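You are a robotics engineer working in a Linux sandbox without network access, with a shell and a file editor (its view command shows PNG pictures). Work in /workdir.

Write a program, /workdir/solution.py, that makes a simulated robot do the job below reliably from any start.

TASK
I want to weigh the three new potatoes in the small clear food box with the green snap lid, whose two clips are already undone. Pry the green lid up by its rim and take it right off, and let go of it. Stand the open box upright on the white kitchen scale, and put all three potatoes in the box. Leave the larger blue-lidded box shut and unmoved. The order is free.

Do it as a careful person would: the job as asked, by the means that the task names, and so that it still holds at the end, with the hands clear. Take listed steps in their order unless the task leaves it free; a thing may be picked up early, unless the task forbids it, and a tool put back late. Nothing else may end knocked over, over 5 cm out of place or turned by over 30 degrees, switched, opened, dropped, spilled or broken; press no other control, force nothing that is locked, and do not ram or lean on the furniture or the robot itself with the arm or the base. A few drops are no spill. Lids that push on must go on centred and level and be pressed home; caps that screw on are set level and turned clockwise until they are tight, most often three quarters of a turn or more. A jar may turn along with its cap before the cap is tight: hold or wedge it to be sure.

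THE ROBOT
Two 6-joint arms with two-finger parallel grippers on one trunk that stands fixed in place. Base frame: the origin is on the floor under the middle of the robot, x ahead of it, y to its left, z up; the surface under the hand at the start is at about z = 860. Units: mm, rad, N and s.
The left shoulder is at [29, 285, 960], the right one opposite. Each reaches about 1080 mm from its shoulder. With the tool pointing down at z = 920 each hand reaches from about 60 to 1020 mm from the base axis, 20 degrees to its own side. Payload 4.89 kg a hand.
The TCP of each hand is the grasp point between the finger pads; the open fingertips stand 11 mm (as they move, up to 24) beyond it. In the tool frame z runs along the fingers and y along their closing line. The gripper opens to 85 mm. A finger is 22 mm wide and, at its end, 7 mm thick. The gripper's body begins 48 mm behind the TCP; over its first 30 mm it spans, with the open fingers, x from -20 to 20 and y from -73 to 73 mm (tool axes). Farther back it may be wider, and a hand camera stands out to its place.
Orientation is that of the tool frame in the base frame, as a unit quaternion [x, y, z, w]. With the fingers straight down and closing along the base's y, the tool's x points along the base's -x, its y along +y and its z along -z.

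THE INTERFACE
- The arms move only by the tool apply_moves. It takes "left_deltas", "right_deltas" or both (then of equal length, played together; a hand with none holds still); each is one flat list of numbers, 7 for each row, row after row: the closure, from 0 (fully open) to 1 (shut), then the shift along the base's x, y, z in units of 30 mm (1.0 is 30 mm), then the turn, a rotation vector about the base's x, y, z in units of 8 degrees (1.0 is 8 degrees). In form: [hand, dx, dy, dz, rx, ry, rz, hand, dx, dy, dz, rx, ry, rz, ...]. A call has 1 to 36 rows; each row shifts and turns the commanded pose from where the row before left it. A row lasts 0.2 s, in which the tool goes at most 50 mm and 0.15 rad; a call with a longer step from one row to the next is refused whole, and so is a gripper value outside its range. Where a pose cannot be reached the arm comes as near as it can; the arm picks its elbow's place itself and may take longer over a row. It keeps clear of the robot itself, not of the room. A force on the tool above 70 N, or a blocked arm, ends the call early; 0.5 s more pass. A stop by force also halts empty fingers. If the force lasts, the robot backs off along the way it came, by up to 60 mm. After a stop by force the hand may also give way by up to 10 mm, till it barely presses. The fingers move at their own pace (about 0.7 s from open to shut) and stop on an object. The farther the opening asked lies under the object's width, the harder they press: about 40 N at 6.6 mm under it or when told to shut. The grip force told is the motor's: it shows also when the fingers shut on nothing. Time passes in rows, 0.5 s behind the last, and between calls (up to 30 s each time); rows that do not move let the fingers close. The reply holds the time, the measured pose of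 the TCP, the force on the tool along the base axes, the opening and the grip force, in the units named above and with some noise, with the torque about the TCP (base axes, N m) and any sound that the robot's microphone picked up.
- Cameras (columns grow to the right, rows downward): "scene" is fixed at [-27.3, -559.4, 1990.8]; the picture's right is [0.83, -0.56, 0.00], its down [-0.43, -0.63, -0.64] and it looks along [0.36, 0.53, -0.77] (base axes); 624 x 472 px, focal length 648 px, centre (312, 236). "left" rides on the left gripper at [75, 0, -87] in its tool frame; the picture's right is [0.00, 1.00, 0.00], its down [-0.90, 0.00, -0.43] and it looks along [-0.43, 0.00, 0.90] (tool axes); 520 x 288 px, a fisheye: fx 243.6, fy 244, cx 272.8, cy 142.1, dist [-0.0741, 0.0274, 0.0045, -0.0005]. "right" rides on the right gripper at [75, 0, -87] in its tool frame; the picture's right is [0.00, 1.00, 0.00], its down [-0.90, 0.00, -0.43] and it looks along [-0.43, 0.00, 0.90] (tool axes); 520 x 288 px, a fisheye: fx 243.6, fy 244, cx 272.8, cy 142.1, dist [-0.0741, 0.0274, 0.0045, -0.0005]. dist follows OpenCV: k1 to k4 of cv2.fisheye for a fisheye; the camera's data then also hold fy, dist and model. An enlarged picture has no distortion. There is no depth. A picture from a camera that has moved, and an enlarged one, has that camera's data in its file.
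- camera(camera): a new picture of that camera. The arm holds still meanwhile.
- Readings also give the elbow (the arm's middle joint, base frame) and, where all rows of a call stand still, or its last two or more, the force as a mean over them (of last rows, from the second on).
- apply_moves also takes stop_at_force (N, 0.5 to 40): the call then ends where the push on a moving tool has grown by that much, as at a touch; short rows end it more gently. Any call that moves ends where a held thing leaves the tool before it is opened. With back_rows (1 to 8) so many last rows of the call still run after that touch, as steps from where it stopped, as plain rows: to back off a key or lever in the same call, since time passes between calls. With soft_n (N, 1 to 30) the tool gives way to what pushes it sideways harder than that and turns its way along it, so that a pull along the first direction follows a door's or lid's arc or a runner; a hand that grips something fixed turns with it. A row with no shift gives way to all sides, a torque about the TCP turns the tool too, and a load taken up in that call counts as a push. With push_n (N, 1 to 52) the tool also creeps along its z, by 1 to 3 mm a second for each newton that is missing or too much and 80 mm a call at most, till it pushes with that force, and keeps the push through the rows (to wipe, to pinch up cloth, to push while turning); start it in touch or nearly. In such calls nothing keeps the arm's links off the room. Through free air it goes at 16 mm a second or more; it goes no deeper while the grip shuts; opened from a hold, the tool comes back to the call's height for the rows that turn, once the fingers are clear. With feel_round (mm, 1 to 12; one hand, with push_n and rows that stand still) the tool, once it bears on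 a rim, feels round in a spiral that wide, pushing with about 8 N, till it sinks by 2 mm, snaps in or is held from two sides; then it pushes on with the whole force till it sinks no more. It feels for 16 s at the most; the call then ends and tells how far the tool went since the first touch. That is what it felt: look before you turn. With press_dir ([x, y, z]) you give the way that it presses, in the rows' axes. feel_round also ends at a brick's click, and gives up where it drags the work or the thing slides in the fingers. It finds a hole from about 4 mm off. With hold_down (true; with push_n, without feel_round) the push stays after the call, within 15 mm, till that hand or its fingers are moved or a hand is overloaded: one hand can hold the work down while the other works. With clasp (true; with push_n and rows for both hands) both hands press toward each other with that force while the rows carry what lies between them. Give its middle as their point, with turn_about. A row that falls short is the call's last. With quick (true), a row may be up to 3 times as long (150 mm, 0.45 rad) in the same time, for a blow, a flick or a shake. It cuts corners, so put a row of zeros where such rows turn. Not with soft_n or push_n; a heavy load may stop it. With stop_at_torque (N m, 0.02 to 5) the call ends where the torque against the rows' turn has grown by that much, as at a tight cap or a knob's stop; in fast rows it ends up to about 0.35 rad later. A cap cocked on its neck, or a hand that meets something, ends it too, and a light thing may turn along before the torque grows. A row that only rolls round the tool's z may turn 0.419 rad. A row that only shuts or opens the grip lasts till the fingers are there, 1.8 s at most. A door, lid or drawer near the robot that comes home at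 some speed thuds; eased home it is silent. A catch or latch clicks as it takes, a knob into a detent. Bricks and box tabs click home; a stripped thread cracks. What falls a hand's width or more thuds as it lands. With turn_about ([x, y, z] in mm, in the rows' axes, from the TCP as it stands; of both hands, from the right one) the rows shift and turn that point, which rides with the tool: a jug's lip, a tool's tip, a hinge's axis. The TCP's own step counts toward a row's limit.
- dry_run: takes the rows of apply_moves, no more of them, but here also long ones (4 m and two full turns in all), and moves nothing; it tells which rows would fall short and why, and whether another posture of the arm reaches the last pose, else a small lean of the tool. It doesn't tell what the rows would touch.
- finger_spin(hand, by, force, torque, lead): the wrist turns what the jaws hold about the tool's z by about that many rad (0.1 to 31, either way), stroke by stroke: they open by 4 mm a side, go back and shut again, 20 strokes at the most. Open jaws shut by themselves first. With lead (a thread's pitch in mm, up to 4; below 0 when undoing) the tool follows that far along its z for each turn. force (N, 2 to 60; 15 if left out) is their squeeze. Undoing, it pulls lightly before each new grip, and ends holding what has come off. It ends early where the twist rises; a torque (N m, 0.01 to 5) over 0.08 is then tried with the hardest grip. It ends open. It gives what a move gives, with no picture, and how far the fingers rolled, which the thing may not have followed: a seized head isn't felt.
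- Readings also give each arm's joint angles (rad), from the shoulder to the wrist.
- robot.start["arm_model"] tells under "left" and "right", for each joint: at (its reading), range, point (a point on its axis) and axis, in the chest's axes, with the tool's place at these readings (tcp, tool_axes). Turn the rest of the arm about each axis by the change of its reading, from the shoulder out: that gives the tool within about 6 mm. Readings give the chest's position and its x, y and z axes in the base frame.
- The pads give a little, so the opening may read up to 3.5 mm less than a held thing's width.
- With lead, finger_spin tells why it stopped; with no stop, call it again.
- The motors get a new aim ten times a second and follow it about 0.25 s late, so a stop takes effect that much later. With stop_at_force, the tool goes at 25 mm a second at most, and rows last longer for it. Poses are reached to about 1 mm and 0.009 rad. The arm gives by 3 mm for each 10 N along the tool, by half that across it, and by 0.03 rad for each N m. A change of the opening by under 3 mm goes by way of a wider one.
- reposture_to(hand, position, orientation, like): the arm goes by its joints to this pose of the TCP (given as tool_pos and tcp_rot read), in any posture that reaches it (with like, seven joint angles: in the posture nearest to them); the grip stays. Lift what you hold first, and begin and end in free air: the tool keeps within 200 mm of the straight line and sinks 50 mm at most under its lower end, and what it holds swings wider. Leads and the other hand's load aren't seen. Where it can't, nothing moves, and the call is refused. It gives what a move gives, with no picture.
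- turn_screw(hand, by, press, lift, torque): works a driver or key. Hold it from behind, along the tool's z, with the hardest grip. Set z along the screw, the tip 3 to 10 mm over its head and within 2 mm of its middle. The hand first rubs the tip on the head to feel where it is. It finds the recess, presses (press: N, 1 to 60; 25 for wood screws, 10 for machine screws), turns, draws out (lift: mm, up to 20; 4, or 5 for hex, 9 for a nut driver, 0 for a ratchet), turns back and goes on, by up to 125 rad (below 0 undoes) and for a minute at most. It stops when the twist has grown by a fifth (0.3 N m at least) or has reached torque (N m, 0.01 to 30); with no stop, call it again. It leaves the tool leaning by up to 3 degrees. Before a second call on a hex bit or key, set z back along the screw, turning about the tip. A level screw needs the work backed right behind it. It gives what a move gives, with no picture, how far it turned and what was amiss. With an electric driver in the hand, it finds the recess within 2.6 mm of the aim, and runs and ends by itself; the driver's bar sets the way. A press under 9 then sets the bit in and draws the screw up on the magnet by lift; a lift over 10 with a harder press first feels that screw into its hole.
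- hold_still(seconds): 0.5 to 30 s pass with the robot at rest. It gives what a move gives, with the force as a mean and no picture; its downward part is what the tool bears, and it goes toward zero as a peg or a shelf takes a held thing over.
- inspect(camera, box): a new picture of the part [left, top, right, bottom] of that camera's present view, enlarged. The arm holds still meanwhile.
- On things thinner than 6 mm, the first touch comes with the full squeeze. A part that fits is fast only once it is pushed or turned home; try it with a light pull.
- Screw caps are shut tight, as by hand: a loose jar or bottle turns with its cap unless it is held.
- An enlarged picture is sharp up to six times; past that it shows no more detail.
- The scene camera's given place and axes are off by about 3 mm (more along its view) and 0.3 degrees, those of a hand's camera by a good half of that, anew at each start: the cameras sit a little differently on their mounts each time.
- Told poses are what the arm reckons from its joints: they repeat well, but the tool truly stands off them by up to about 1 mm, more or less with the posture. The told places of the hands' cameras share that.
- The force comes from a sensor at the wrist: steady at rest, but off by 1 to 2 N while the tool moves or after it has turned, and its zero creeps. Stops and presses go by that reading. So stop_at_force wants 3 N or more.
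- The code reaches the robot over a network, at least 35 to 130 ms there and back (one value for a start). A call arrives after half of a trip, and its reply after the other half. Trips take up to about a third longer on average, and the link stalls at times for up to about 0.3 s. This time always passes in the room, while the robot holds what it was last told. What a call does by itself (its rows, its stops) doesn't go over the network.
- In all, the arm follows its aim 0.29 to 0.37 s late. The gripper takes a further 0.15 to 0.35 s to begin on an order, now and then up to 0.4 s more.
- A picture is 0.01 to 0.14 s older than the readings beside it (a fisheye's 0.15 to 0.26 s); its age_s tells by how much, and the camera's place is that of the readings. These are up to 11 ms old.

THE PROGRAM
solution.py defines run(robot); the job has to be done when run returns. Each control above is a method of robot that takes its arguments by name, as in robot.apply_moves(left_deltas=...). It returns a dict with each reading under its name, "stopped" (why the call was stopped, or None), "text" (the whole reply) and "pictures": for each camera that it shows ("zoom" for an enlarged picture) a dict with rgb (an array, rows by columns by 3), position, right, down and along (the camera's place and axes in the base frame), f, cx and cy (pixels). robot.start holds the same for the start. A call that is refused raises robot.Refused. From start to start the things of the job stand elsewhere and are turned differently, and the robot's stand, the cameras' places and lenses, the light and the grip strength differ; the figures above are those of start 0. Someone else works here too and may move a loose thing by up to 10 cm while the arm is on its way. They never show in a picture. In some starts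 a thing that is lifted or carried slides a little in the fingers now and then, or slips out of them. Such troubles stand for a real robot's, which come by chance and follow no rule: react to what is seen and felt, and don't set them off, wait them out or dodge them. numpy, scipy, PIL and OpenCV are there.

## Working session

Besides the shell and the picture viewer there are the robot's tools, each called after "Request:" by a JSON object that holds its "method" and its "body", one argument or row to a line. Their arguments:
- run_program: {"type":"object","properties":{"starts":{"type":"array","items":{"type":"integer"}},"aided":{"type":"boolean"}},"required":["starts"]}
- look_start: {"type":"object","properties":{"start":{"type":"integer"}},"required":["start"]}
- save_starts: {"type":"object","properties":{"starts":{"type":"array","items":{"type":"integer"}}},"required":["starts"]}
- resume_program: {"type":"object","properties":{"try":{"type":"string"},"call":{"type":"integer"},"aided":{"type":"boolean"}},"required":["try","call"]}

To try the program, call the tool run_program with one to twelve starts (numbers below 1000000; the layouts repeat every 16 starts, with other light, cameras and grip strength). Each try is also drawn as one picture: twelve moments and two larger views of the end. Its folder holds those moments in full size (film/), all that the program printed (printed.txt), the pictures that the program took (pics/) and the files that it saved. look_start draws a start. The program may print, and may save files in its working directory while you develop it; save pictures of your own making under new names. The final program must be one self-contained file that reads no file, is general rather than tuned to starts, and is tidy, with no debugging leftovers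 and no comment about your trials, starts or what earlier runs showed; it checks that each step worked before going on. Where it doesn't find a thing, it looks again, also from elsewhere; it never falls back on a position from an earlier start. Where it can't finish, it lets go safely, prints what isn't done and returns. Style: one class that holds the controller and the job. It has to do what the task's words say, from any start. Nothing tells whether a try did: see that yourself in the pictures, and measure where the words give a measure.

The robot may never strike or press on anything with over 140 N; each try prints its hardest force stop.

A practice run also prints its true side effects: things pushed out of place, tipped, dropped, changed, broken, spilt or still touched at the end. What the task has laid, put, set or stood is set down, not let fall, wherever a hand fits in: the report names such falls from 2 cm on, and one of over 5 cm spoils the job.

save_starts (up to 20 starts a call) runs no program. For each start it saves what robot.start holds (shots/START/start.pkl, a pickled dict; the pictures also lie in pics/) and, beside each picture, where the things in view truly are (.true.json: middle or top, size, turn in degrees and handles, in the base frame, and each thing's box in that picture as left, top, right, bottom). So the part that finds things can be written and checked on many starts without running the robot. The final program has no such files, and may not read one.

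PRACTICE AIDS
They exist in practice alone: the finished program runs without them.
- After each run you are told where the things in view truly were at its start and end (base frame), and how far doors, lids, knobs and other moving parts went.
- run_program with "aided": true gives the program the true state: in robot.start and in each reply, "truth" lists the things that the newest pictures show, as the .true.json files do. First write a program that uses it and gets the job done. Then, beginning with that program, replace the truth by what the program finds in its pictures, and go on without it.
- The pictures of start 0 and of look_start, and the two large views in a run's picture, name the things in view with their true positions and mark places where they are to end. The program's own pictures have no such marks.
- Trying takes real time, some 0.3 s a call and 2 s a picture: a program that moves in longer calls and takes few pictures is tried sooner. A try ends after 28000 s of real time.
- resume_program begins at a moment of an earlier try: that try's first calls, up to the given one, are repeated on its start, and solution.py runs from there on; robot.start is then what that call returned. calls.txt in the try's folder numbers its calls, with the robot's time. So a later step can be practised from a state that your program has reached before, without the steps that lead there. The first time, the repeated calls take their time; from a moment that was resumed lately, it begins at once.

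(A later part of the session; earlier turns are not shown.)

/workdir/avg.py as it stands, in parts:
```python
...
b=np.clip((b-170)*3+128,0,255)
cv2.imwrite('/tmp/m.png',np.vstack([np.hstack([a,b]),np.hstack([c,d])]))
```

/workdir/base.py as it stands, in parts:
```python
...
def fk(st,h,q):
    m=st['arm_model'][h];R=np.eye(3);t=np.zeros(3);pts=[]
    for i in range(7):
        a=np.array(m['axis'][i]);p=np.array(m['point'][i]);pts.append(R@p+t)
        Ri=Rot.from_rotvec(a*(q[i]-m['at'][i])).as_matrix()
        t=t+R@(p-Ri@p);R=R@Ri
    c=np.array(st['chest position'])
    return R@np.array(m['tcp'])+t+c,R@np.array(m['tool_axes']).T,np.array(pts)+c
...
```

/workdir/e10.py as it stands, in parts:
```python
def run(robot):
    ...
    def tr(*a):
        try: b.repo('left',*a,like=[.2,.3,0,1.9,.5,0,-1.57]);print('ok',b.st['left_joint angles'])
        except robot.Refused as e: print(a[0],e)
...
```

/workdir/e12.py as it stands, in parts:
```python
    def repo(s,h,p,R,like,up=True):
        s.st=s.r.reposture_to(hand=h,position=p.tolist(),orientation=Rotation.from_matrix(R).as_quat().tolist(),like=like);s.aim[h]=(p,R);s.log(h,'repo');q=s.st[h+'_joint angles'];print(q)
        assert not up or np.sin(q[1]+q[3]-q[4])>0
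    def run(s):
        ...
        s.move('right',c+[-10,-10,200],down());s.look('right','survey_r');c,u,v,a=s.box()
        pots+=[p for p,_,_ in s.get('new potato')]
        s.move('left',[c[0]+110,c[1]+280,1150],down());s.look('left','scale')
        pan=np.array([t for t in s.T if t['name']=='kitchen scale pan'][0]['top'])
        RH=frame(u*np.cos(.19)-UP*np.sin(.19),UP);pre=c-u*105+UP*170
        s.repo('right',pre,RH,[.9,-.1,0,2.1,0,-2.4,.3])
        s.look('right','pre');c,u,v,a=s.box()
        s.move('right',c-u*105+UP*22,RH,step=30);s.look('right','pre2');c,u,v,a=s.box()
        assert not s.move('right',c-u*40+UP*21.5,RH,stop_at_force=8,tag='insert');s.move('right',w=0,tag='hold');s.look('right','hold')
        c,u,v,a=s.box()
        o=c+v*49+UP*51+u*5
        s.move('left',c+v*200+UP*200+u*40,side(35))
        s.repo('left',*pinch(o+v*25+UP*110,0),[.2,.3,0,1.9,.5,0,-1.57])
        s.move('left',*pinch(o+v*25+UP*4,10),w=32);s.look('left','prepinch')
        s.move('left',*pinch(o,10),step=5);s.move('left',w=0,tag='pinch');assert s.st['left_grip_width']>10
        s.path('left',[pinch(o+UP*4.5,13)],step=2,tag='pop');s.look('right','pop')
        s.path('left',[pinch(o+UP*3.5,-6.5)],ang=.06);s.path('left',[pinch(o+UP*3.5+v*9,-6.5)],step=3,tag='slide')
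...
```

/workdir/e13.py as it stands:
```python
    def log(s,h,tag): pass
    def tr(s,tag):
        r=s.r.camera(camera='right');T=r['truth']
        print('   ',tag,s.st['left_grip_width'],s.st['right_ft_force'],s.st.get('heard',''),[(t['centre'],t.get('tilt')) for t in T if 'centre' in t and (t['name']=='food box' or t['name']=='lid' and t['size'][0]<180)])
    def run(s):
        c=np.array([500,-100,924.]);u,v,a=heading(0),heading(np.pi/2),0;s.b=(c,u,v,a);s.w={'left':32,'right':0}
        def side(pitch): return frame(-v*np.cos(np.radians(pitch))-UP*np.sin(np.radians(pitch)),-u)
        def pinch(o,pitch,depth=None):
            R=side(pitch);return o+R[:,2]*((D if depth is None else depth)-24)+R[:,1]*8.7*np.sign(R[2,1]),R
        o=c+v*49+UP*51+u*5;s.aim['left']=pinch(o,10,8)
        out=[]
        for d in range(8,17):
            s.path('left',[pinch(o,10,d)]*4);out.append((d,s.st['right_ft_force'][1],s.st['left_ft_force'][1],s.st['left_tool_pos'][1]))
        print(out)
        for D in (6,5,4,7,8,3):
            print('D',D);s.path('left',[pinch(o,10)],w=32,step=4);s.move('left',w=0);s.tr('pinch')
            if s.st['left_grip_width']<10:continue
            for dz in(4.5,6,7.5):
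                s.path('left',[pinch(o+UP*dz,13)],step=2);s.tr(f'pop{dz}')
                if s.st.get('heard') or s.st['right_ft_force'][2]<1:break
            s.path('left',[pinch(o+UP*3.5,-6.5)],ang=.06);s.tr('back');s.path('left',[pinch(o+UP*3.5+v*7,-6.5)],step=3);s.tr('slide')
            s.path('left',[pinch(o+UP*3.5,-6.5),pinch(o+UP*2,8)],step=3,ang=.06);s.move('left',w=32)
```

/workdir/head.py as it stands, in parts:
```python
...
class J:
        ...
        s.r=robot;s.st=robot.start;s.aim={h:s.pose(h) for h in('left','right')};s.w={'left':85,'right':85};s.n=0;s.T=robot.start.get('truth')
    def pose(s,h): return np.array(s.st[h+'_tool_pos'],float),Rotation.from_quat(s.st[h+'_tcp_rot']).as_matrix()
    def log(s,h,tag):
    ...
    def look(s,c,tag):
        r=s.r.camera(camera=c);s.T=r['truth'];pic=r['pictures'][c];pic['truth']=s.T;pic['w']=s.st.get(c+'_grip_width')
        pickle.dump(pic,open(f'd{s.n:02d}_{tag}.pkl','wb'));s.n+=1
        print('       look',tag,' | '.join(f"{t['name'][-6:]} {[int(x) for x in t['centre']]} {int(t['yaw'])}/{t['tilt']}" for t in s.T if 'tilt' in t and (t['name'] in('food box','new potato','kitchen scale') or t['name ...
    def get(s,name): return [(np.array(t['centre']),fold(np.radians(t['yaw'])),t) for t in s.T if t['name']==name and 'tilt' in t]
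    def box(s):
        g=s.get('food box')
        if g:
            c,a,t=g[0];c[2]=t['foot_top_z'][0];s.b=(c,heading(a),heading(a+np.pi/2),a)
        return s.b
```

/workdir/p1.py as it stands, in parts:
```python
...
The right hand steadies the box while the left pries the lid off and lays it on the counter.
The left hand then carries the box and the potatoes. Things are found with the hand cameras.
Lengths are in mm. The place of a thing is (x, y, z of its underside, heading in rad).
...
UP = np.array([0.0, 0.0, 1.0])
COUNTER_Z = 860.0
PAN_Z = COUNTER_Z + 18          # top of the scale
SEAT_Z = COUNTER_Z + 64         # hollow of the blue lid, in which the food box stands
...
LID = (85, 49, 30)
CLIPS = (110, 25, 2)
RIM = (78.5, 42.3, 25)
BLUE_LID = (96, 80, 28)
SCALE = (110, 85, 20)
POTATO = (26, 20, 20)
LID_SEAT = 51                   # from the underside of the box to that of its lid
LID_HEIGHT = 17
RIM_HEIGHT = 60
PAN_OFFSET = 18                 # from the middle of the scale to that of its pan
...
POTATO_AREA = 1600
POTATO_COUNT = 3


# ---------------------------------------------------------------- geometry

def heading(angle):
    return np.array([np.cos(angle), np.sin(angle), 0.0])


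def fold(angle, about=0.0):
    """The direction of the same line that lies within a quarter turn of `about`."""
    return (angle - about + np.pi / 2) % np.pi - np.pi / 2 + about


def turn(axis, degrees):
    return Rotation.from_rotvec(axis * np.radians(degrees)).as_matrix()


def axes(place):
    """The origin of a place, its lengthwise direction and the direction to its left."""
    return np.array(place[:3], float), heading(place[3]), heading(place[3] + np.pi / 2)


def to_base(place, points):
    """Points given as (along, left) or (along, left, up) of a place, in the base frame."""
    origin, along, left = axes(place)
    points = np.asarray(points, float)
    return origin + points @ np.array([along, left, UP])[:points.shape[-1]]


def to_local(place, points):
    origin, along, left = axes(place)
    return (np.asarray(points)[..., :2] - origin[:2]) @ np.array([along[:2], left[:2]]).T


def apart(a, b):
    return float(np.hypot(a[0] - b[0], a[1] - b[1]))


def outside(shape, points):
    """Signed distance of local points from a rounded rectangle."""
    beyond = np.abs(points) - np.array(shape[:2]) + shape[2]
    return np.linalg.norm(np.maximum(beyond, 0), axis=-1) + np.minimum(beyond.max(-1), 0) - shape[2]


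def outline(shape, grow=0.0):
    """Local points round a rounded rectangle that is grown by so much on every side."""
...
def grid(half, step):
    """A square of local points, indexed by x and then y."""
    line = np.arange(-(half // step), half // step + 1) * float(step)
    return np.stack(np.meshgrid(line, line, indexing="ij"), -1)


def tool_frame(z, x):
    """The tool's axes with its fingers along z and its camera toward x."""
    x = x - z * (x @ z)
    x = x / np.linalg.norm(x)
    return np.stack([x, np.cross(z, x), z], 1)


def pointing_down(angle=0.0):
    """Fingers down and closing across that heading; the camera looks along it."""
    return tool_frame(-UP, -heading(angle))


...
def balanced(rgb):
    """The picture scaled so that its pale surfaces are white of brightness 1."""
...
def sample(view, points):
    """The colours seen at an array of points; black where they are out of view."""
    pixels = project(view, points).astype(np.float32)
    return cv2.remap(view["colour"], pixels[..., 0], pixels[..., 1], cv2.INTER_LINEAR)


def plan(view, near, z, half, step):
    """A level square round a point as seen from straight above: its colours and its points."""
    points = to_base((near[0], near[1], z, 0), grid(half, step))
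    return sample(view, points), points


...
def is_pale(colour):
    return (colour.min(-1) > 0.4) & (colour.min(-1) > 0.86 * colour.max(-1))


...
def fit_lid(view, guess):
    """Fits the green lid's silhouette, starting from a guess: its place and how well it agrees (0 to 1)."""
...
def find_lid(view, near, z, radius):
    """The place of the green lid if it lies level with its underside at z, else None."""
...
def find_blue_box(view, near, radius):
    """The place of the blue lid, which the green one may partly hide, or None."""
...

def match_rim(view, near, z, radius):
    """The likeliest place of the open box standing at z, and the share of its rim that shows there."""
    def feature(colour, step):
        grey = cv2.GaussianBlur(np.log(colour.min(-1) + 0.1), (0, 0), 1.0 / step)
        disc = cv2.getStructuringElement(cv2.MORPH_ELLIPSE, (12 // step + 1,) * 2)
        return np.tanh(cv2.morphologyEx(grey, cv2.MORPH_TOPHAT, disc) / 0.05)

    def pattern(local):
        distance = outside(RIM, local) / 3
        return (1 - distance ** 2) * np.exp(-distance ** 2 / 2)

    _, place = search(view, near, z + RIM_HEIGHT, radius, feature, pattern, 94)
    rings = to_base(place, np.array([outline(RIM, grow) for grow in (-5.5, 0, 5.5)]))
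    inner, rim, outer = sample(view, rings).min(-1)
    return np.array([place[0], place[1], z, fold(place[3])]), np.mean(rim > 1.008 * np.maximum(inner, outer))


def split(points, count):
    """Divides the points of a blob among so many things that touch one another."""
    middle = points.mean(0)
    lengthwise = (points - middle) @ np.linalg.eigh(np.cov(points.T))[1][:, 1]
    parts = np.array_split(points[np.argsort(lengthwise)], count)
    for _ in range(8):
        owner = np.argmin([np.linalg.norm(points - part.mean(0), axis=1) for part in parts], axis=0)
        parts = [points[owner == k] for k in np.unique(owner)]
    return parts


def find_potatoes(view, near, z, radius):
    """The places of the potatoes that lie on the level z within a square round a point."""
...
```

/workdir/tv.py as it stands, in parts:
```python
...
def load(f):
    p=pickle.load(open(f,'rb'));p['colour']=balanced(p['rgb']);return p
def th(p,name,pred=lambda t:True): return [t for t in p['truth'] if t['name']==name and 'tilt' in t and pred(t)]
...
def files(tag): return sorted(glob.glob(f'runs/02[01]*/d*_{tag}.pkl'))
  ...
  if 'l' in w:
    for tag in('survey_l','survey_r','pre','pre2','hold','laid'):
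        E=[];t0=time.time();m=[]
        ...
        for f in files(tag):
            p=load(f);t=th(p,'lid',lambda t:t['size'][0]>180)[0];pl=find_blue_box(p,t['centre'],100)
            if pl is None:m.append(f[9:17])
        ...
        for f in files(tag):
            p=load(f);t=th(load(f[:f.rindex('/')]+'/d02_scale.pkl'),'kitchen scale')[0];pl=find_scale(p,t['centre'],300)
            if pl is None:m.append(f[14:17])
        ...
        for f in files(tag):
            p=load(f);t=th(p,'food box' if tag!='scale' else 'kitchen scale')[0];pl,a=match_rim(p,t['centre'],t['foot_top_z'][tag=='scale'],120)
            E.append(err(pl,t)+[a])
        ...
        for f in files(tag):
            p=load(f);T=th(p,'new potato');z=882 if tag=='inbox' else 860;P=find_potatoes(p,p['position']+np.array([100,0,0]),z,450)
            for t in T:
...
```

```bash
cd /workdir; python3 - <<'E'
s=open('p1.py').read()
i=s.index("def match_rim");j=s.index("def split")
s=s[:i]+'''def match_rim(view, near, z, radius, span=180):
    """The likeliest place of the open box standing at z, and how clearly its light rim shows (0 to 1)."""
    stretches = (((1, 0), 6, [(RIM[0], y) for y in (-12, 0, 12)]),
                 ((0, 1), 6, [(x, RIM[1]) for x in (-45, -22, 0, 22, 45)]),
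                 ((0.707, 0.707), 3.5, [(71.2, 35)]),
                 ((0.707, -0.707), 3.5, [(71.2, -35)]))

    def best_at(x, y, angle, half, step):
        points = to_base((x, y, z + RIM_HEIGHT, angle), grid(half + 96, step))
        colour = np.log(sample(view, points) + 0.1)
        grey = colour.min(-1) + 1.5 * np.clip(colour[..., 2] - colour[..., 0], -0.1, 0.1)
        margin, window = 96 // step, grid(12, step)
        size, ridges = len(grey) - 2 * margin, []
        for across, length, spots in stretches:
            kernel = np.exp(-((window @ across / 1.2) ** 2 + (window @ (across[1], -across[0]) / length) ** 2) / 2)
            smooth = cv2.filter2D(grey, -1, kernel / kernel.sum())
            shift = np.round(np.array(across) * 6 / step).astype(int)
            beside = np.maximum(np.roll(smooth, shift, (0, 1)), np.roll(smooth, -shift, (0, 1)))
            ridge = np.maximum(smooth - beside, 0)
            ridge = ridge / (ridge + 0.012)
            for i, j in np.round(np.vstack([spots, np.negative(spots)]) / step).astype(int) + margin:
                ridges.append(ridge[i:i + size, j:j + size])
        score = np.mean(ridges, axis=0)
        i, j = np.unravel_index(score.argmax(), score.shape)
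        return score[i, j], *points[i + margin, j + margin, :2], angle

    turns = np.radians(np.arange(-span / 2, span / 2 + 1, 3))
    _, x, y, angle = max(best_at(near[0], near[1], near[3] + by, radius, 2) for by in turns)
    score, x, y, angle = max(best_at(x, y, angle + by, 4, 1) for by in np.radians(np.arange(-2, 2.1, 0.5)))
    return np.array([x, y, z, fold(angle)]), score


'''+s[j:]
s=s.replace("RIM_HEIGHT = 60","RIM_HEIGHT = 58")
s=s.replace("POTATO_COUNT = 3\n",'''POTATO_COUNT = 3

# Joint angles near the wanted postures; in each the forearm stays above the hand.
HANGING = (0.3, -0.2, 0, 1.8, 1.5, 1.57, 0.3)
STEADYING = (0.9, -0.1, 0, 2.1, 0, -2.4, 0.3)
PRYING = (0.2, 0.3, 0, 1.9, 0.5, 0, -1.57)
LAYING = (0, 0.3, 0, 1.8, 0.5, 0.5, -1.57)

CLEAR_Z = COUNTER_Z + 240       # a hand at this height passes over everything on the counter
RIGHT_PARKED = np.array([400.0, -540.0, 1250.0])
''')
open('p1.py','w').write(s)
E
cat > p2.py <<'E'


# ---------------------------------------------------------------- controller and job

class WeighPotatoes:
    """Moves the hands and does the job. A step that fails raises RuntimeError and is begun afresh."""

    def __init__(self, robot):
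        self.robot = robot
        self.reading = robot.start
        self.aim = {hand: self.pose(hand) for hand in ("left", "right")}
        self.width = {"left": 85.0, "right": 85.0}
        self.lid = self.box = self.blue_box = self.scale = None
        self.loose = []         # places of the potatoes outside the box
        self.boxed = []         # those in it, as (along, left) of the box
        self.bad_grips = []     # places and headings at which the fingers met something
        self.picked_at = None   # pose at which the left hand took up what it carries
        self.lid_is_off = False
        self.box_is_placed = False

    # ------------------------------------------------------------ moving

    def pose(self, hand):
        return (np.array(self.reading[hand + "_tool_pos"], float),
                Rotation.from_quat(self.reading[hand + "_tcp_rot"]).as_matrix())

    def force(self, hand):
        return np.array(self.reading[hand + "_ft_force"], float)

    def holds(self, hand, least=3, most=84):
        return self.width[hand] == 0 and least < self.reading[hand + "_grip_width"] < most

    def is_flat(self, hand):
        return self.aim[hand][1][2, 2] > -0.7

    def move(self, hand, *poses, step=40, swing=0.12, touch=None):
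        """Goes through the poses in straight lines; tells whether a touch of `touch` N ended the move."""
        position, frame = self.aim[hand]
        rows = []
        for goal, goal_frame in poses:
            shift = goal - position
            twist = Rotation.from_matrix(goal_frame @ frame.T).as_rotvec()
            count = int(np.ceil(max(1, np.linalg.norm(shift) / step, np.linalg.norm(twist) / swing)))
            rows += [[1 - self.width[hand] / 85, *(shift / count / 30), *(np.degrees(twist) / count / 8)]] * count
            position, frame = goal, goal_frame
        options = {} if touch is None else {"stop_at_force": touch}
        for first in range(0, len(rows), 36):
            options[hand + "_deltas"] = np.ravel(rows[first:first + 36]).tolist()
            self.reading = self.robot.apply_moves(**options)
            self.aim[hand] = self.pose(hand)
            stopped = self.reading["stopped"]
            if stopped and touch and "changed by" in stopped:
                return True
            if stopped or "out of reach" in self.reading["text"]:
                raise RuntimeError(stopped or f"the {hand} hand could not reach its goal")
        if np.linalg.norm(self.aim[hand][0] - position) > 12:
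            raise RuntimeError(f"the {hand} hand fell short of its goal")
        self.aim[hand] = (position, frame)
        return False

    def shift(self, hand, by, **options):
        position, frame = self.aim[hand]
        return self.move(hand, (position + by, frame), **options)

    def rise(self, hand, z, **options):
        if self.aim[hand][0][2] < z - 1:
            self.shift(hand, UP * (z - self.aim[hand][0][2]), **options)

    def travel(self, hand, position, frame, **options):
        """Goes across at the height of the higher end."""
        start, start_frame = self.aim[hand]
        z = min(max(start[2], position[2]), CLEAR_Z)
        self.move(hand, (np.append(start[:2], max(start[2], z)), start_frame),
                  (np.append(position[:2], max(position[2], z)), frame), (position, frame), **options)

    def grip(self, hand, width):
        self.width[hand] = min(width, 85.0)
        self.move(hand, self.aim[hand])

    def let_go(self, hand, by):
        self.grip(hand, self.reading[hand + "_grip_width"] + by)

    def reposture(self, hand, poses, like):
        """Goes by the joints to the first of the poses to which the arm finds a way."""
        for position, frame in poses:
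            try:
                self.reading = self.robot.reposture_to(
                    hand=hand, position=position.tolist(), like=list(like),
                    orientation=Rotation.from_matrix(frame).as_quat().tolist())
            except self.robot.Refused:
                continue
            self.aim[hand] = self.pose(hand) if self.reading["stopped"] else (position, frame)
            joints = self.reading[hand + "_joint angles"]
            if self.reading["stopped"]:
                raise RuntimeError(self.reading["stopped"])
            if self.is_flat(hand) and np.sin(joints[1] + joints[3] - joints[4]) < 0:
                raise RuntimeError(f"the {hand} forearm would hang below the hand")
            return
        raise RuntimeError(f"the {hand} arm found no way to its next posture")

    # ------------------------------------------------------------ looking

    def look(self, hand):
        view = dict(self.robot.camera(camera=hand)["pictures"][hand])
        view["colour"] = balanced(view["rgb"])
        return view

    def look_down(self, hand, x, y, z):
        self.travel(hand, np.array([x, y, z]), pointing_down())
        return self.look(hand)

    def level_at(self, point):
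        """The height on which a thing at that point would rest."""
        for place, shape, z in ((self.blue_box, BLUE_LID, SEAT_Z), (self.scale, SCALE, PAN_Z)):
            if place is not None and outside(shape, to_local(place, point)) < 0:
                return z
        return COUNTER_Z

    def in_box(self, point):
        return outside(RIM, to_local(self.box, point)) < 0

    def potatoes_in(self, view, near=None, radius=380):
        """The potatoes outside the box that a picture shows."""
        near = view["position"] if near is None else near
        return [place for z in (COUNTER_Z, PAN_Z, SEAT_Z) for place in find_potatoes(view, near, z, radius)
                if self.level_at(place) == z and not self.in_box(place)]

    def note_potatoes(self, view):
        seen = self.potatoes_in(view)
        self.loose = seen + [old for old in self.loose if all(apart(old, new) > 30 for new in seen)]

    def find_closed_box(self):
        """Finds the green lid and the blue box, and leaves the right hand above them."""
        for hand, spot in (("right", None), ("left", None), ("right", (450, -200)), ("right", (380, -420)),
                           ("left", (450, 150))):
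            view = self.look(hand) if spot is None else self.look_down(hand, *spot, 1260)
            lid = find_lid(view, view["position"], SEAT_Z + LID_SEAT, 360)
            if lid is None:
                continue
            self.travel("left", np.array([lid[0] - 90, lid[1] + 380, 1200]), pointing_down())
            for _ in range(3):
                view = self.look_down("right", lid[0] - 25, lid[1], CLEAR_Z + 30)
                lid, before = find_lid(view, lid, lid[2], 130), lid
                if lid is None:
                    break
                self.blue_box = find_blue_box(view, lid, 110)
                if apart(lid, before) < 20 and self.blue_box is not None:
                    self.set_lid(lid)
                    self.note_potatoes(view)
                    return
        raise RuntimeError("the green-lidded box was not found on the blue one")

    def set_lid(self, lid):
        self.lid, self.box = lid, lid - (0, 0, LID_SEAT, 0)

    def find_scale(self):
        """Finds the scale with the left hand's camera and returns the picture that shows it."""
        x, y = self.blue_box[:2] + (170, 280) if self.scale is None else self.scale[:2]
        for dx, dy in ((-60, 0), (-130, 60), (0, -60), (0, 140), (-160, -60)):
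            view = self.look_down("left", x + dx, y + dy, CLEAR_Z + 50)
            scale = find_scale(view, view["position"], 280)
            if scale is not None:
                self.scale = scale
                return view
        raise RuntimeError("the scale was not found")

    def locate_box(self, view):
        """Updates the open box's place from a picture; tells whether the picture shows it."""
        place, score = match_rim(view, self.box, self.box[2], 16, span=18)
        if score < 0.56:
            wide = [match_rim(view, self.box, z, 130) for z in (COUNTER_Z, PAN_Z, SEAT_Z)]
            wide = [(found, value - 0.06) for found, value in wide if self.level_at(found) == found[2]]
            place, score = max(wide + [(place, score)], key=lambda match: match[1])
        if score > 0.42:
            self.box = place
        return score > 0.42

    def find_open_box(self):
        """Finds the open box with the left hand's camera and returns the picture that shows it."""
        for dx, dy, dz in ((-10, 0, 0), (-50, 50, 50), (20, -40, 50), (-120, 0, 80)):
            x, y, z = self.box[:3]
            view = self.look_down("left", x + dx, y + dy, max(z + 170, COUNTER_Z + 195) + dz)
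            if self.locate_box(view) and apart(self.box, (x, y)) < 30:
                return view
        raise RuntimeError("the open box was not found standing upright")

    # ------------------------------------------------------------ the lid

    @staticmethod
    def pinch_pose(lid, pitch, along=0.0, out=0.0, up=0.0):
        """The left hand's pose, nose down by `pitch` degrees, with its lower pad 5 mm under the lid's left rim."""
        _, lengthwise, left = axes(lid)
        frame = tool_frame(turn(lengthwise, pitch) @ -left, -lengthwise)
        return to_base(lid, (5 + along, LID[1] + out, up)) - frame @ (0, 8.7, 19), frame

    def steadying_pose(self, along, up):
        """The right hand's pose at the near end of the box, nearly level so that it passes under the clip."""
        _, lengthwise, left = axes(self.box)
        return to_base(self.box, (along, 0, up)), tool_frame(turn(left, 11) @ lengthwise, UP)

    def take_lid_off(self):
        self.find_closed_box()
        ground = self.look_down("left", self.box[0] - 90, self.box[1] + 380, 1200)
        self.note_potatoes(self.find_scale())
        self.note_potatoes(ground)
        self.steady_box()
        self.pinch_rim()
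        self.pry()
        self.lay_lid_down(ground)
        self.park_right()

    def steady_box(self):
        """Grips the box below its lid with the right hand."""
        self.reposture("right", [self.steadying_pose(along, up) for up in (170, 220) for along in (-105, -70)],
                       STEADYING)
        for _ in range(3):
            lid = find_lid(self.look("right"), self.lid, self.lid[2], 130)
            if lid is None:
                break
            if apart(lid, self.lid) > 7 or abs(lid[3] - self.lid[3]) > 0.03:
                self.set_lid(lid)
            self.move("right", self.steadying_pose(-105, 150), self.steadying_pose(-105, 22), step=25)
            lid, agreement = fit_lid(self.look("right"), self.lid)
            if agreement > 0.85 and abs(to_local(self.lid, lid)[1]) < 4 and apart(lid, self.lid) < 12:
                if self.move("right", self.steadying_pose(-40, 21.5), touch=8):
                    raise RuntimeError("the right fingers met something beside the box")
                self.grip("right", 0)
                lid, agreement = fit_lid(self.look("right"), self.lid)
                if not self.holds("right", 72) or agreement < 0.8:
                    raise RuntimeError("the right hand has no firm hold of the box")
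                centred = (to_local(self.lid, lid)[0], to_local(self.lid, self.pose("right")[0])[1])
                self.set_lid(np.append(to_base(self.lid, centred), self.lid[3]))
                return
            self.move("right", self.steadying_pose(-105, 170))
        raise RuntimeError("the box is no longer where it was seen")

    def pinch_rim(self):
        """Slides the left fingers over the rim until the right hand feels them on the wall, backs off and shuts."""
        self.move("left", self.pinch_pose(self.lid, 35, along=35, out=135, up=135))
        self.reposture("left", [self.pinch_pose(self.lid, 0, out=out, up=up)
                                for up in (110, 160) for out in (25, 0)], PRYING)
        self.width["left"] = 32
        self.move("left", self.pinch_pose(self.lid, 10, out=25, up=4))
        self.move("left", self.pinch_pose(self.lid, 10, out=2), step=6)
        at_rest, left = self.force("right"), axes(self.lid)[2]
        for depth in range(4, 17, 2):
            self.move("left", self.pinch_pose(self.lid, 10, out=-depth), step=3)
            push = (at_rest - self.force("right")) @ left
            if push > 2:
                break
        else:
            raise RuntimeError("the left fingers did not feel the box")
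        wall = depth - push / 1.15      # the held box gives way by about 1 mm for each newton
        self.lid[:3] += left * (5.3 - wall)
        self.move("left", self.pinch_pose(self.lid, 10), step=4)
        self.grip("left", 0)
        if not self.holds("left", 14, 21):
            raise RuntimeError("the left fingers missed the rim")

    def pry(self):
        """Lifts the rim till the lid pops, tips the far side up off the box, and draws the lid away."""
        for up in (4.5, 6.5, 8.5, 10.5):
            self.move("left", self.pinch_pose(self.lid, 10 + up * 0.65, up=up), step=1.5)
            if "pop" in str(self.reading.get("heard")):
                break
        self.move("left", self.pinch_pose(self.lid, 10, up=4), self.pinch_pose(self.lid, -4, up=3.5),
                  step=3, swing=0.06)
        at_rest = self.force("right")
        self.move("left", self.pinch_pose(self.lid, -4, out=8, up=3.5), step=3)
        if (self.force("right") - at_rest) @ axes(self.lid)[2] > 4.5:
            self.move("left", self.pinch_pose(self.lid, -4, up=3.5), self.pinch_pose(self.lid, 8, up=2),
                      step=3, swing=0.06)
            raise RuntimeError("the lid is still caught on the box")
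        self.lid_is_off = True
        self.move("left", self.pinch_pose(self.lid, -2, out=11, up=14), self.pinch_pose(self.lid, 0, out=20, up=15),
                  step=6)
        self.move("left", self.pinch_pose(self.lid, 0, 30, 20, 18), self.pinch_pose(self.lid, 0, 30, 20, 70), step=20)
        self.swing_left_round()

    def swing_left_round(self):
        """Takes the level left hand through its straight wrist, to where it can go on in straight lines."""
        position = self.aim["left"][0]
        frame = self.pinch_pose((0, 0, 0, np.radians(-30)), 0)[1]
        self.reposture("left", [(position + by, frame) for by in ((10, 100, 0), (10, 100, 50), (40, 50, 80))], LAYING)

    def free_ground(self, view):
        """A function that tells how far points lie from anything but bare counter."""
        step = 4
        colour, points = plan(view, view["position"], COUNTER_Z, 440, step)
        free = ndimage.binary_closing(is_pale(colour), iterations=2)
        things = [(self.scale, SCALE), (self.blue_box, BLUE_LID)] + [(place, POTATO) for place in self.loose]
        for place, shape in things:
            free &= outside(shape, to_local(place, points)) > 0
        free &= to_local(self.box, points)[..., 1] > 70
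        shoulder = self.robot.start["arm_model"]["left"]["point"][0]
        free &= np.linalg.norm(points[..., :2] - shoulder[:2], axis=-1) > 205
        room = ndimage.distance_transform_edt(free) * step
        return lambda at: ndimage.map_coordinates(room, np.moveaxis((at - points[0, 0])[..., :2] / step, -1, 0),
                                                  order=1)

    def choose_lid_spot(self, ground):
        """The place on the counter that has the most room for the lid and for the flat hand beside it."""
        room = self.free_ground(ground)
        lid = np.vstack([outline(LID), outline(CLIPS), grid(40, 20).reshape(-1, 2) * (2, 1)])
        hand = np.array([(5 + x, y) for x in (-14, 14) for y in range(60, 150, 15)])
        middles = to_base((*ground["position"][:2], COUNTER_Z, 0), grid(320, 8).reshape(-1, 2))
        middles = middles[room(middles) > 40]
        best = (-np.inf, None)
        for angle in np.radians((-30, -45, -60, -75, -90)):
            turned = (0, 0, 0, angle)
            margin = room(middles[:, None] + to_base(turned, np.vstack([lid, hand]))).min(1)
            wrist = middles + to_base(turned, (0, 285))
            score = np.minimum(margin, 40) - 0.01 * np.linalg.norm(middles - self.box[:3], axis=1) + angle
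            # Tall things stand behind the scale and to its right, so the wrist keeps away from there.
            allowed = (margin > 4) & (wrist[:, 0] < self.scale[0] + 30) & (wrist[:, 1] > self.scale[1] - 30)
            if allowed.any() and score[allowed].max() > best[0]:
                best = (score[allowed].max(), np.append(middles[allowed][score[allowed].argmax()], angle))
        if best[1] is None:
            raise RuntimeError("there is no free place for the lid")
        return best[1]

    def lay_lid_down(self, ground):
        spot = self.choose_lid_spot(ground)
        self.move("left", self.pinch_pose(spot, 15, up=150), step=30)
        self.note_potatoes(self.look("left"))
        if any(outside(LID, to_local(spot, place)) < 30 for place in self.loose):
            spot = self.choose_lid_spot(ground)
            self.move("left", self.pinch_pose(spot, 15, up=150), step=30)
        self.lid = spot
        self.move("left", self.pinch_pose(spot, 25, up=48), step=25)
        self.move("left", self.pinch_pose(spot, 25, up=27), step=4, touch=6)
        self.grip("left", 26)
        self.move("left", self.pinch_pose(spot, 25, out=18, up=27), step=4)
        self.move("left", self.pinch_pose(spot, 40, out=25, up=220))

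    def park_right(self):
        """Lets go of the box, if held, and takes the right hand out of the way."""
        if self.is_flat("right"):
            if self.aim["right"][0][2] < SEAT_Z + 60:
                self.grip("right", 85)
                self.move("right", self.steadying_pose(-105, 22), step=12)
            self.rise("right", SEAT_Z + 170)
            above = self.box[:3] + (-10, -40, 260)
            self.reposture("right", [(above + by, pointing_down()) for by in ((0, 0, 0), (40, -60, 50))], HANGING)
        self.travel("right", RIGHT_PARKED, pointing_down())

    # ------------------------------------------------------------ gripping from above

    def clearance(self, place, width, skip=None):
        """The room left round the fingers and their links with the TCP at a place, opened to that width."""
        things = [(self.blue_box, (*BLUE_LID[:2], 5), 68), (self.scale, SCALE, 18), (self.box, (82, 46, 25), 61),
                  (self.lid, LID, LID_HEIGHT), (self.lid, CLIPS, LID_HEIGHT)]
        things += [(potato, POTATO, 34) for potato in self.loose]
        room = np.inf
        for part, lowest in (((11, width / 2 + 13, 1), -24), ((20, width / 2 + 35, 1), 12)):
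            points = to_base(place, outline(part))
            for thing, shape, height in things:
                if thing is not skip and thing[2] + height > place[2] + lowest:
                    room = min(room, outside(shape, to_local(thing, points)).min())
        return room

    def take_up(self, least, most, name):
        self.picked_at = self.aim["left"]
        self.grip("left", 0)
        if not self.holds("left", least, most):
            raise RuntimeError(f"the fingers did not close on {name}")

    # ------------------------------------------------------------ the box

    def pan(self):
        return np.append(to_base(self.scale, (PAN_OFFSET, 0, PAN_Z - COUNTER_Z)), fold(self.scale[3], self.box[3]))

    def box_is_on_pan(self):
        foot = to_local(self.pan(), to_base(self.box, outline((62, 28, 20))))
        return self.box[2] == PAN_Z and (np.abs(foot) < (76, 70)).all()

    @staticmethod
    def wall_pose(box, side, up):
        """The left hand's pose astride a long wall of the box, leaning so that the box hangs level."""
        frame = turn(axes(box)[1], -5 * side) @ pointing_down(box[3])
        return to_base(box, (0, 42 * side, 62 + up)), frame

    def carry_box(self):
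        def room(side):
            return self.clearance(np.append(self.wall_pose(self.box, side, 0)[0], self.box[3]), 35, self.box)

        side = 1 if room(1) > min(8, room(-1)) else -1
        self.width["left"] = 35
        self.travel("left", *self.wall_pose(self.box, side, 40))
        before = self.box
        if not self.locate_box(self.look("left")) or apart(before, self.box) > 10:
            raise RuntimeError("the box is no longer where it was seen")
        if self.move("left", self.wall_pose(self.box, side, 30), self.wall_pose(self.box, side, 0), touch=6):
            raise RuntimeError("the fingers met something above the box's wall")
        self.take_up(3, 14, "the box's wall")

        lifted = self.box + (0, 0, 16, 0)
        lifted[2] = max(lifted[2], PAN_Z + 30)
        self.move("left", self.wall_pose(lifted, side, 0), step=10)
        for share in (0.5, 0.8):
            above = self.pan()
            above[2] = lifted[2]
            lifted += (above - lifted) * share
            self.move("left", self.wall_pose(lifted, side, 0), step=25)
            scale = find_scale(self.look("left"), self.scale, 220)
            if scale is not None and apart(scale, self.scale) > 6:
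                self.scale = scale
        pan = self.pan()
        self.move("left", self.wall_pose(pan, side, lifted[2] - PAN_Z), self.wall_pose(pan, side, 22), step=20)
        if not self.move("left", self.wall_pose(pan, side, -6), step=2, touch=4):
            raise RuntimeError("the box did not come down on the scale")
        self.box = pan
        self.grip("left", 30)
        self.shift("left", UP * 60)

    # ------------------------------------------------------------ the potatoes

    def survey_potatoes(self):
        """Looks over the counter, from one spot after another, until a potato shows outside the box."""
        x, y = self.blue_box[:2]
        spots = [(-100, 250), (110, 90), (-120, 0), (-60, 480), (170, 330), (-40, -150)]
        for dx, dy in spots[:1] if len(self.boxed) >= POTATO_COUNT else spots:
            self.note_potatoes(self.look_down("left", x + dx, y + dy, 1190))
            if self.loose:
                return

    def potato_grip(self, potato):
        """The best place of the TCP on a potato, and the opening: across it if there is room for that."""
        def option(angle):
            askew = abs(fold(angle - potato[3]))
            place, width = np.append(potato[:3] + UP * 30, angle), 64 + 10 * np.sin(askew)
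            room = self.clearance(place, width, potato)
            tried = sum(apart(bad, place) < 25 and abs(fold(bad[3] - angle)) < 0.4 for bad in self.bad_grips)
            return 3 * min(room, 6) + 0.5 * min(room, 16) - 10 * askew - 25 * tried, place, width

        return max((option(fold(potato[3] + by)) for by in np.radians(range(0, 180, 6))), key=lambda o: o[0])[1:]

    def sight_potato(self, potato):
        """Looks again at a potato below the hand: its new place, or None if it has gone."""
        seen = self.potatoes_in(self.look("left"), potato, 190)
        self.loose = seen + [old for old in self.loose
                             if old is not potato and all(apart(old, new) > 30 for new in seen)]
        nearest = min(seen, key=lambda place: apart(place, potato), default=None)
        return nearest if nearest is not None and apart(nearest, potato) < 25 else None

    def pick_potato(self):
        """Takes up the nearest potato; tells whether it was still there."""
        potato = min(self.loose, key=lambda place: apart(place, self.box))
        self.width["left"] = 70
        self.travel("left", np.append(potato[:2], CLEAR_Z - 20), pointing_down())
        for up in (110, 40):
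            potato = self.sight_potato(potato)
            if potato is None:
                return False
            place, self.width["left"] = self.potato_grip(potato)
            frame = pointing_down(place[3])
            self.move("left", (np.append(place[:2], self.aim["left"][0][2]), frame))
            self.lower_fingers(place, up)
        potato = self.sight_potato(potato)
        if potato is None or apart(potato, place) > 8:
            return False
        place[:2] = potato[:2]
        self.lower_fingers(place, 0)
        self.take_up(26, 58, "the potato")
        return True

    def lower_fingers(self, place, up):
        if self.move("left", (place[:3] + UP * up, pointing_down(place[3])), touch=8):
            self.bad_grips.append(place)
            raise RuntimeError("the hand met something on its way down")

    def put_potato_in(self):
        """Sets the held potato down in the emptiest part of the box, with the fingers closing lengthwise."""
        self.rise("left", max(self.aim["left"][0][2] + 30, SEAT_Z + 60), step=25)
        for dx, dy, up in ((0, 0, 130), (-30, 0, 170), (-30, 60, 190), (0, 0, 150)):
            before = self.box
            self.move("left", (self.box[:3] + (dx, dy, up), pointing_down()), step=30)
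            if self.locate_box(self.look("left")) and apart(before, self.box) < 20:
                break
        else:
            raise RuntimeError("the box is no longer where it was seen")

        slot = max(range(38, -39, -2), key=lambda x: min((apart(p, (x, 0)) for p in self.boxed), default=0))
        outward = slot / 38 if abs(slot) > 14 else 0
        frame = turn(axes(self.box)[2], -16 * outward) @ pointing_down(fold(self.box[3] + np.pi / 2, -0.8))

        def pose(inward, up):
            return to_base(self.box, (slot - inward * outward, 0, 21 + up)) - 13 * frame[:, 2], frame

        self.move("left", pose(12, 85), step=30)
        self.move("left", pose(12, 14), pose(0, 6), pose(0, -3), step=4, touch=5)
        if self.aim["left"][0][2] > pose(0, 42)[0][2]:
            raise RuntimeError("the potato did not go down into the box")
        self.let_go("left", 7)
        self.move("left", pose(20, 90), step=15)

    # ------------------------------------------------------------ the job

    def next_step(self):
        """Looks at how things stand and does what comes next; tells whether the job is done."""
        if not self.lid_is_off:
            self.take_lid_off()
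            return False
        view = self.find_open_box()
        scale = find_scale(view, self.scale, 220)
        if scale is None:
            self.find_scale()
        else:
            self.scale = scale
        inside = find_potatoes(view, self.box, self.box[2] + 4, 130)
        self.boxed = [to_local(self.box, place) for place in inside if self.in_box(place)]
        self.box_is_placed = self.box_is_on_pan()
        if not self.box_is_placed:
            self.carry_box()
            return False
        for _ in range(8):
            if not self.loose:
                self.survey_potatoes()
            if not self.loose:
                break
            if self.pick_potato():
                self.loose.remove(min(self.loose, key=lambda place: apart(place, self.aim["left"][0])))
                self.put_potato_in()
                return False
        if len(self.boxed) < POTATO_COUNT:
            raise RuntimeError("no further potato was found")
        return True

    def clear_hands(self):
        """Sets down what the left hand carries, lets go with both hands and takes them up and away."""
        if self.is_flat("left"):
            self.grip("left", 32)
            self.shift("left", -25 * self.aim["left"][1][:, 2], step=6)
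            self.rise("left", CLEAR_Z)
            if self.reading["left_joint angles"][5] < 0.3:
                self.move("left", (self.aim["left"][0], self.pinch_pose(self.box, 0)[1]), swing=0.06)
                self.swing_left_round()
        else:
            if self.holds("left"):
                position, frame = self.picked_at
                self.travel("left", position + UP * 25, frame, step=25)
                self.move("left", self.picked_at, step=3, touch=5)
            if self.width["left"] == 0:
                self.let_go("left", 20)
            self.rise("left", CLEAR_Z)
        self.park_right()

    def run(self):
        troubles = (RuntimeError, self.robot.Refused)
        setbacks = 0
        for _ in range(24):
            try:
                if self.next_step():
                    print("Done: the lid is off, and the box stands on the scale with the three potatoes in it.")
                    return
            except troubles as trouble:
                print("Setback:", trouble)
                setbacks += 1
                try:
                    self.clear_hands()
                except troubles as further:
                    print("Setback while clearing the hands:", further)
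                if setbacks >= 8:
                    break
        steps = {"taking the lid off": self.lid_is_off, "standing the box on the scale": self.box_is_placed,
                 "putting all three potatoes in the box": len(self.boxed) >= POTATO_COUNT}
        print("Not done:", "; ".join(name for name, done in steps.items() if not done) or "the last check")


def run(robot):
    WeighPotatoes(robot).run()
E
python3 - <<'E'
s=open('/workdir/p2.py').read()
s=s.replace('''                self.loose.remove(min(self.loose, key=lambda place: apart(place, self.aim["left"][0])))
''','').replace('''        self.take_up(26, 58, "the potato")
''','''        self.loose = [other for other in self.loose if other is not potato]
        self.take_up(26, 58, "the potato")
''')
open('/workdir/p2.py','w').write(s)
E
cat > dev.py <<'E'


class Dev(WeighPotatoes):
    def line(self, hand, what):
        import sys
        r = self.reading; f = sys._getframe(2); names = []
        while f and len(names) < 2:
            if f.f_code.co_name not in ('shift', 'travel', 'grip', 'rise', 'let_go', 'look_down'): names.append(f.f_code.co_name)
            f = f.f_back
        q = lambda v: ','.join(f'{x:.0f}' if abs(x) > 30 else f'{x:.1f}' for x in v)
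        print(f"{r['clock']:.0f} {names[0]} {what} {hand[0]} {q(r[hand+'_tool_pos'])} F {q(r[hand+'_ft_force'])} w {r[hand+'_grip_width']}", ('RF ' + q(r['right_ft_force'])) if self.width['right'] == 0 else '', r.get('heard', ''), (r['stopped'] or '')[24:70], [l for l in r['text'].split('\n') if 'leant' in l] or '', file=self.logf, flush=True)
    def move(self, hand, *a, **k):
        try: return super().move(hand, *a, **k)
        finally: self.line(hand, 'mv')
    def reposture(self, hand, *a, **k):
        try: return super().reposture(hand, *a, **k)
        finally: self.line(hand, 'repo')
    def look(self, hand):
        import pickle, sys
        v = super().look(hand); self.n = getattr(self, 'n', -1) + 1
        f = sys._getframe(1); name = f.f_code.co_name if f.f_code.co_name != 'look_down' else f.f_back.f_code.co_name
        pickle.dump({k: x for k, x in v.items() if k != 'colour'}, open(f'd{self.n:02d}_{name}.pkl', 'wb'))
        print('  look', self.n, name, file=self.logf); return v


def run(robot):
    import builtins
    Dev.logf = open('log.txt', 'w'); np.set_printoptions(precision=2, suppress=True)
    def short(x):
        if isinstance(x, (tuple, list)): return '(' + ' '.join(short(y) for y in x) + ')'
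        if isinstance(x, np.ndarray) and x.shape == (4,): return f'[{x[0]:.0f},{x[1]:.0f},{x[2]:.0f},{np.degrees(x[3]):.0f}]'
        return f'{x:.2f}' if isinstance(x, (float, np.floating)) else str(x)
    def wrap(fn):
        def w(*a, **k):
            r = fn(*a, **k); print('    ', fn.__name__, short(r), file=Dev.logf, flush=True); return r
        return w
    g = WeighPotatoes.run.__globals__
    for n in ('fit_lid', 'find_blue_box', 'find_scale', 'match_rim'): g[n] = wrap(g[n])
    for n in ('potatoes_in', 'choose_lid_spot', 'potato_grip'): setattr(Dev, n, wrap(getattr(Dev, n)))
    def pr(*a, **k):
        builtins.print(*a, **k)
        if 'file' not in k: builtins.print('>>>', *a, file=Dev.logf, flush=True)
    g['print'] = pr
    job = Dev(robot)
    if 'experiment' in g: g['experiment'](job)
    else: job.run()
E
cat > t3.py <<'E'
exec(open('p1.py').read()+open('p2.py').read())
from tv import load,th,files
import pickle,types,time
ims=[]
for f in files('survey_l'):
    p=load(f);J=WeighPotatoes(types.SimpleNamespace(start=pickle.load(open('shots/0/start.pkl','rb'))))
    c=th(p,'food box')[0]['centre'];J.box=np.array([c[0],c[1],924,0.]);J.blue_box=J.box.copy();s=th(load(f.replace('d00_survey_l','d02_scale')),'kitchen scale')[0]['centre'];J.scale=np.array([s[0],s[1],860,0.])
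    J.note_potatoes(p);t=time.time();sp=J.choose_lid_spot(p);room=J.free_ground(p)
    pts=to_base(sp,np.vstack([outline(LID),outline(CLIPS)]));print(f[9:16],(sp-J.box).round(2),room(pts).min().round(),round(time.time()-t,2))
    col,P=plan(p,p['position'],860,400,2);im=np.clip(col*170,0,255).astype(np.uint8)[:,:,::-1].copy();im[...,2][room(P)<1]=255
    for q in np.vstack([pts,to_base(sp,[(5,y) for y in range(60,290,10)])]): cv2.circle(im,tuple(((q-P[0,0])[1::-1]/2).astype(int).tolist()),1,(255,0,0))
    ims.append(im[100:])
cv2.imwrite('/tmp/m.png',np.vstack([np.hstack(ims[k:k+4]) for k in(0,4,9)]))
E
python3 t3.py
```

```text
start5/ [-40.2  164.2  -64.    -0.52] 12.0 0.1
start0/ [-87.7  364.1  -64.    -1.05] 40.0 0.11
start1/ [-79.2  268.2  -64.    -0.52] 25.0 0.1
start10 [-47.7  477.1  -64.    -0.52] 42.0 0.09
start11 [  9.2  420.   -64.    -0.52] 16.0 0.08
start12 [-118.4   284.1   -64.     -1.57] 39.0 0.09
start13 [-47.1  507.2  -64.    -0.52] 42.0 0.09
start2/ [-47.2  499.5  -64.    -0.52] 41.0 0.11
start4/ [-55.3  485.3  -64.    -0.52] 41.0 0.12
start6/ [-119.8   395.8   -64.     -1.31] 25.0 0.1
start7/ [-111.1   508.4   -64.     -1.31] 43.0 0.11
start8/ [-15.3  459.7  -64.    -0.79] 25.0 0.1
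start9/ [-79.9  276.6  -64.    -0.52] 28.0 0.11
```

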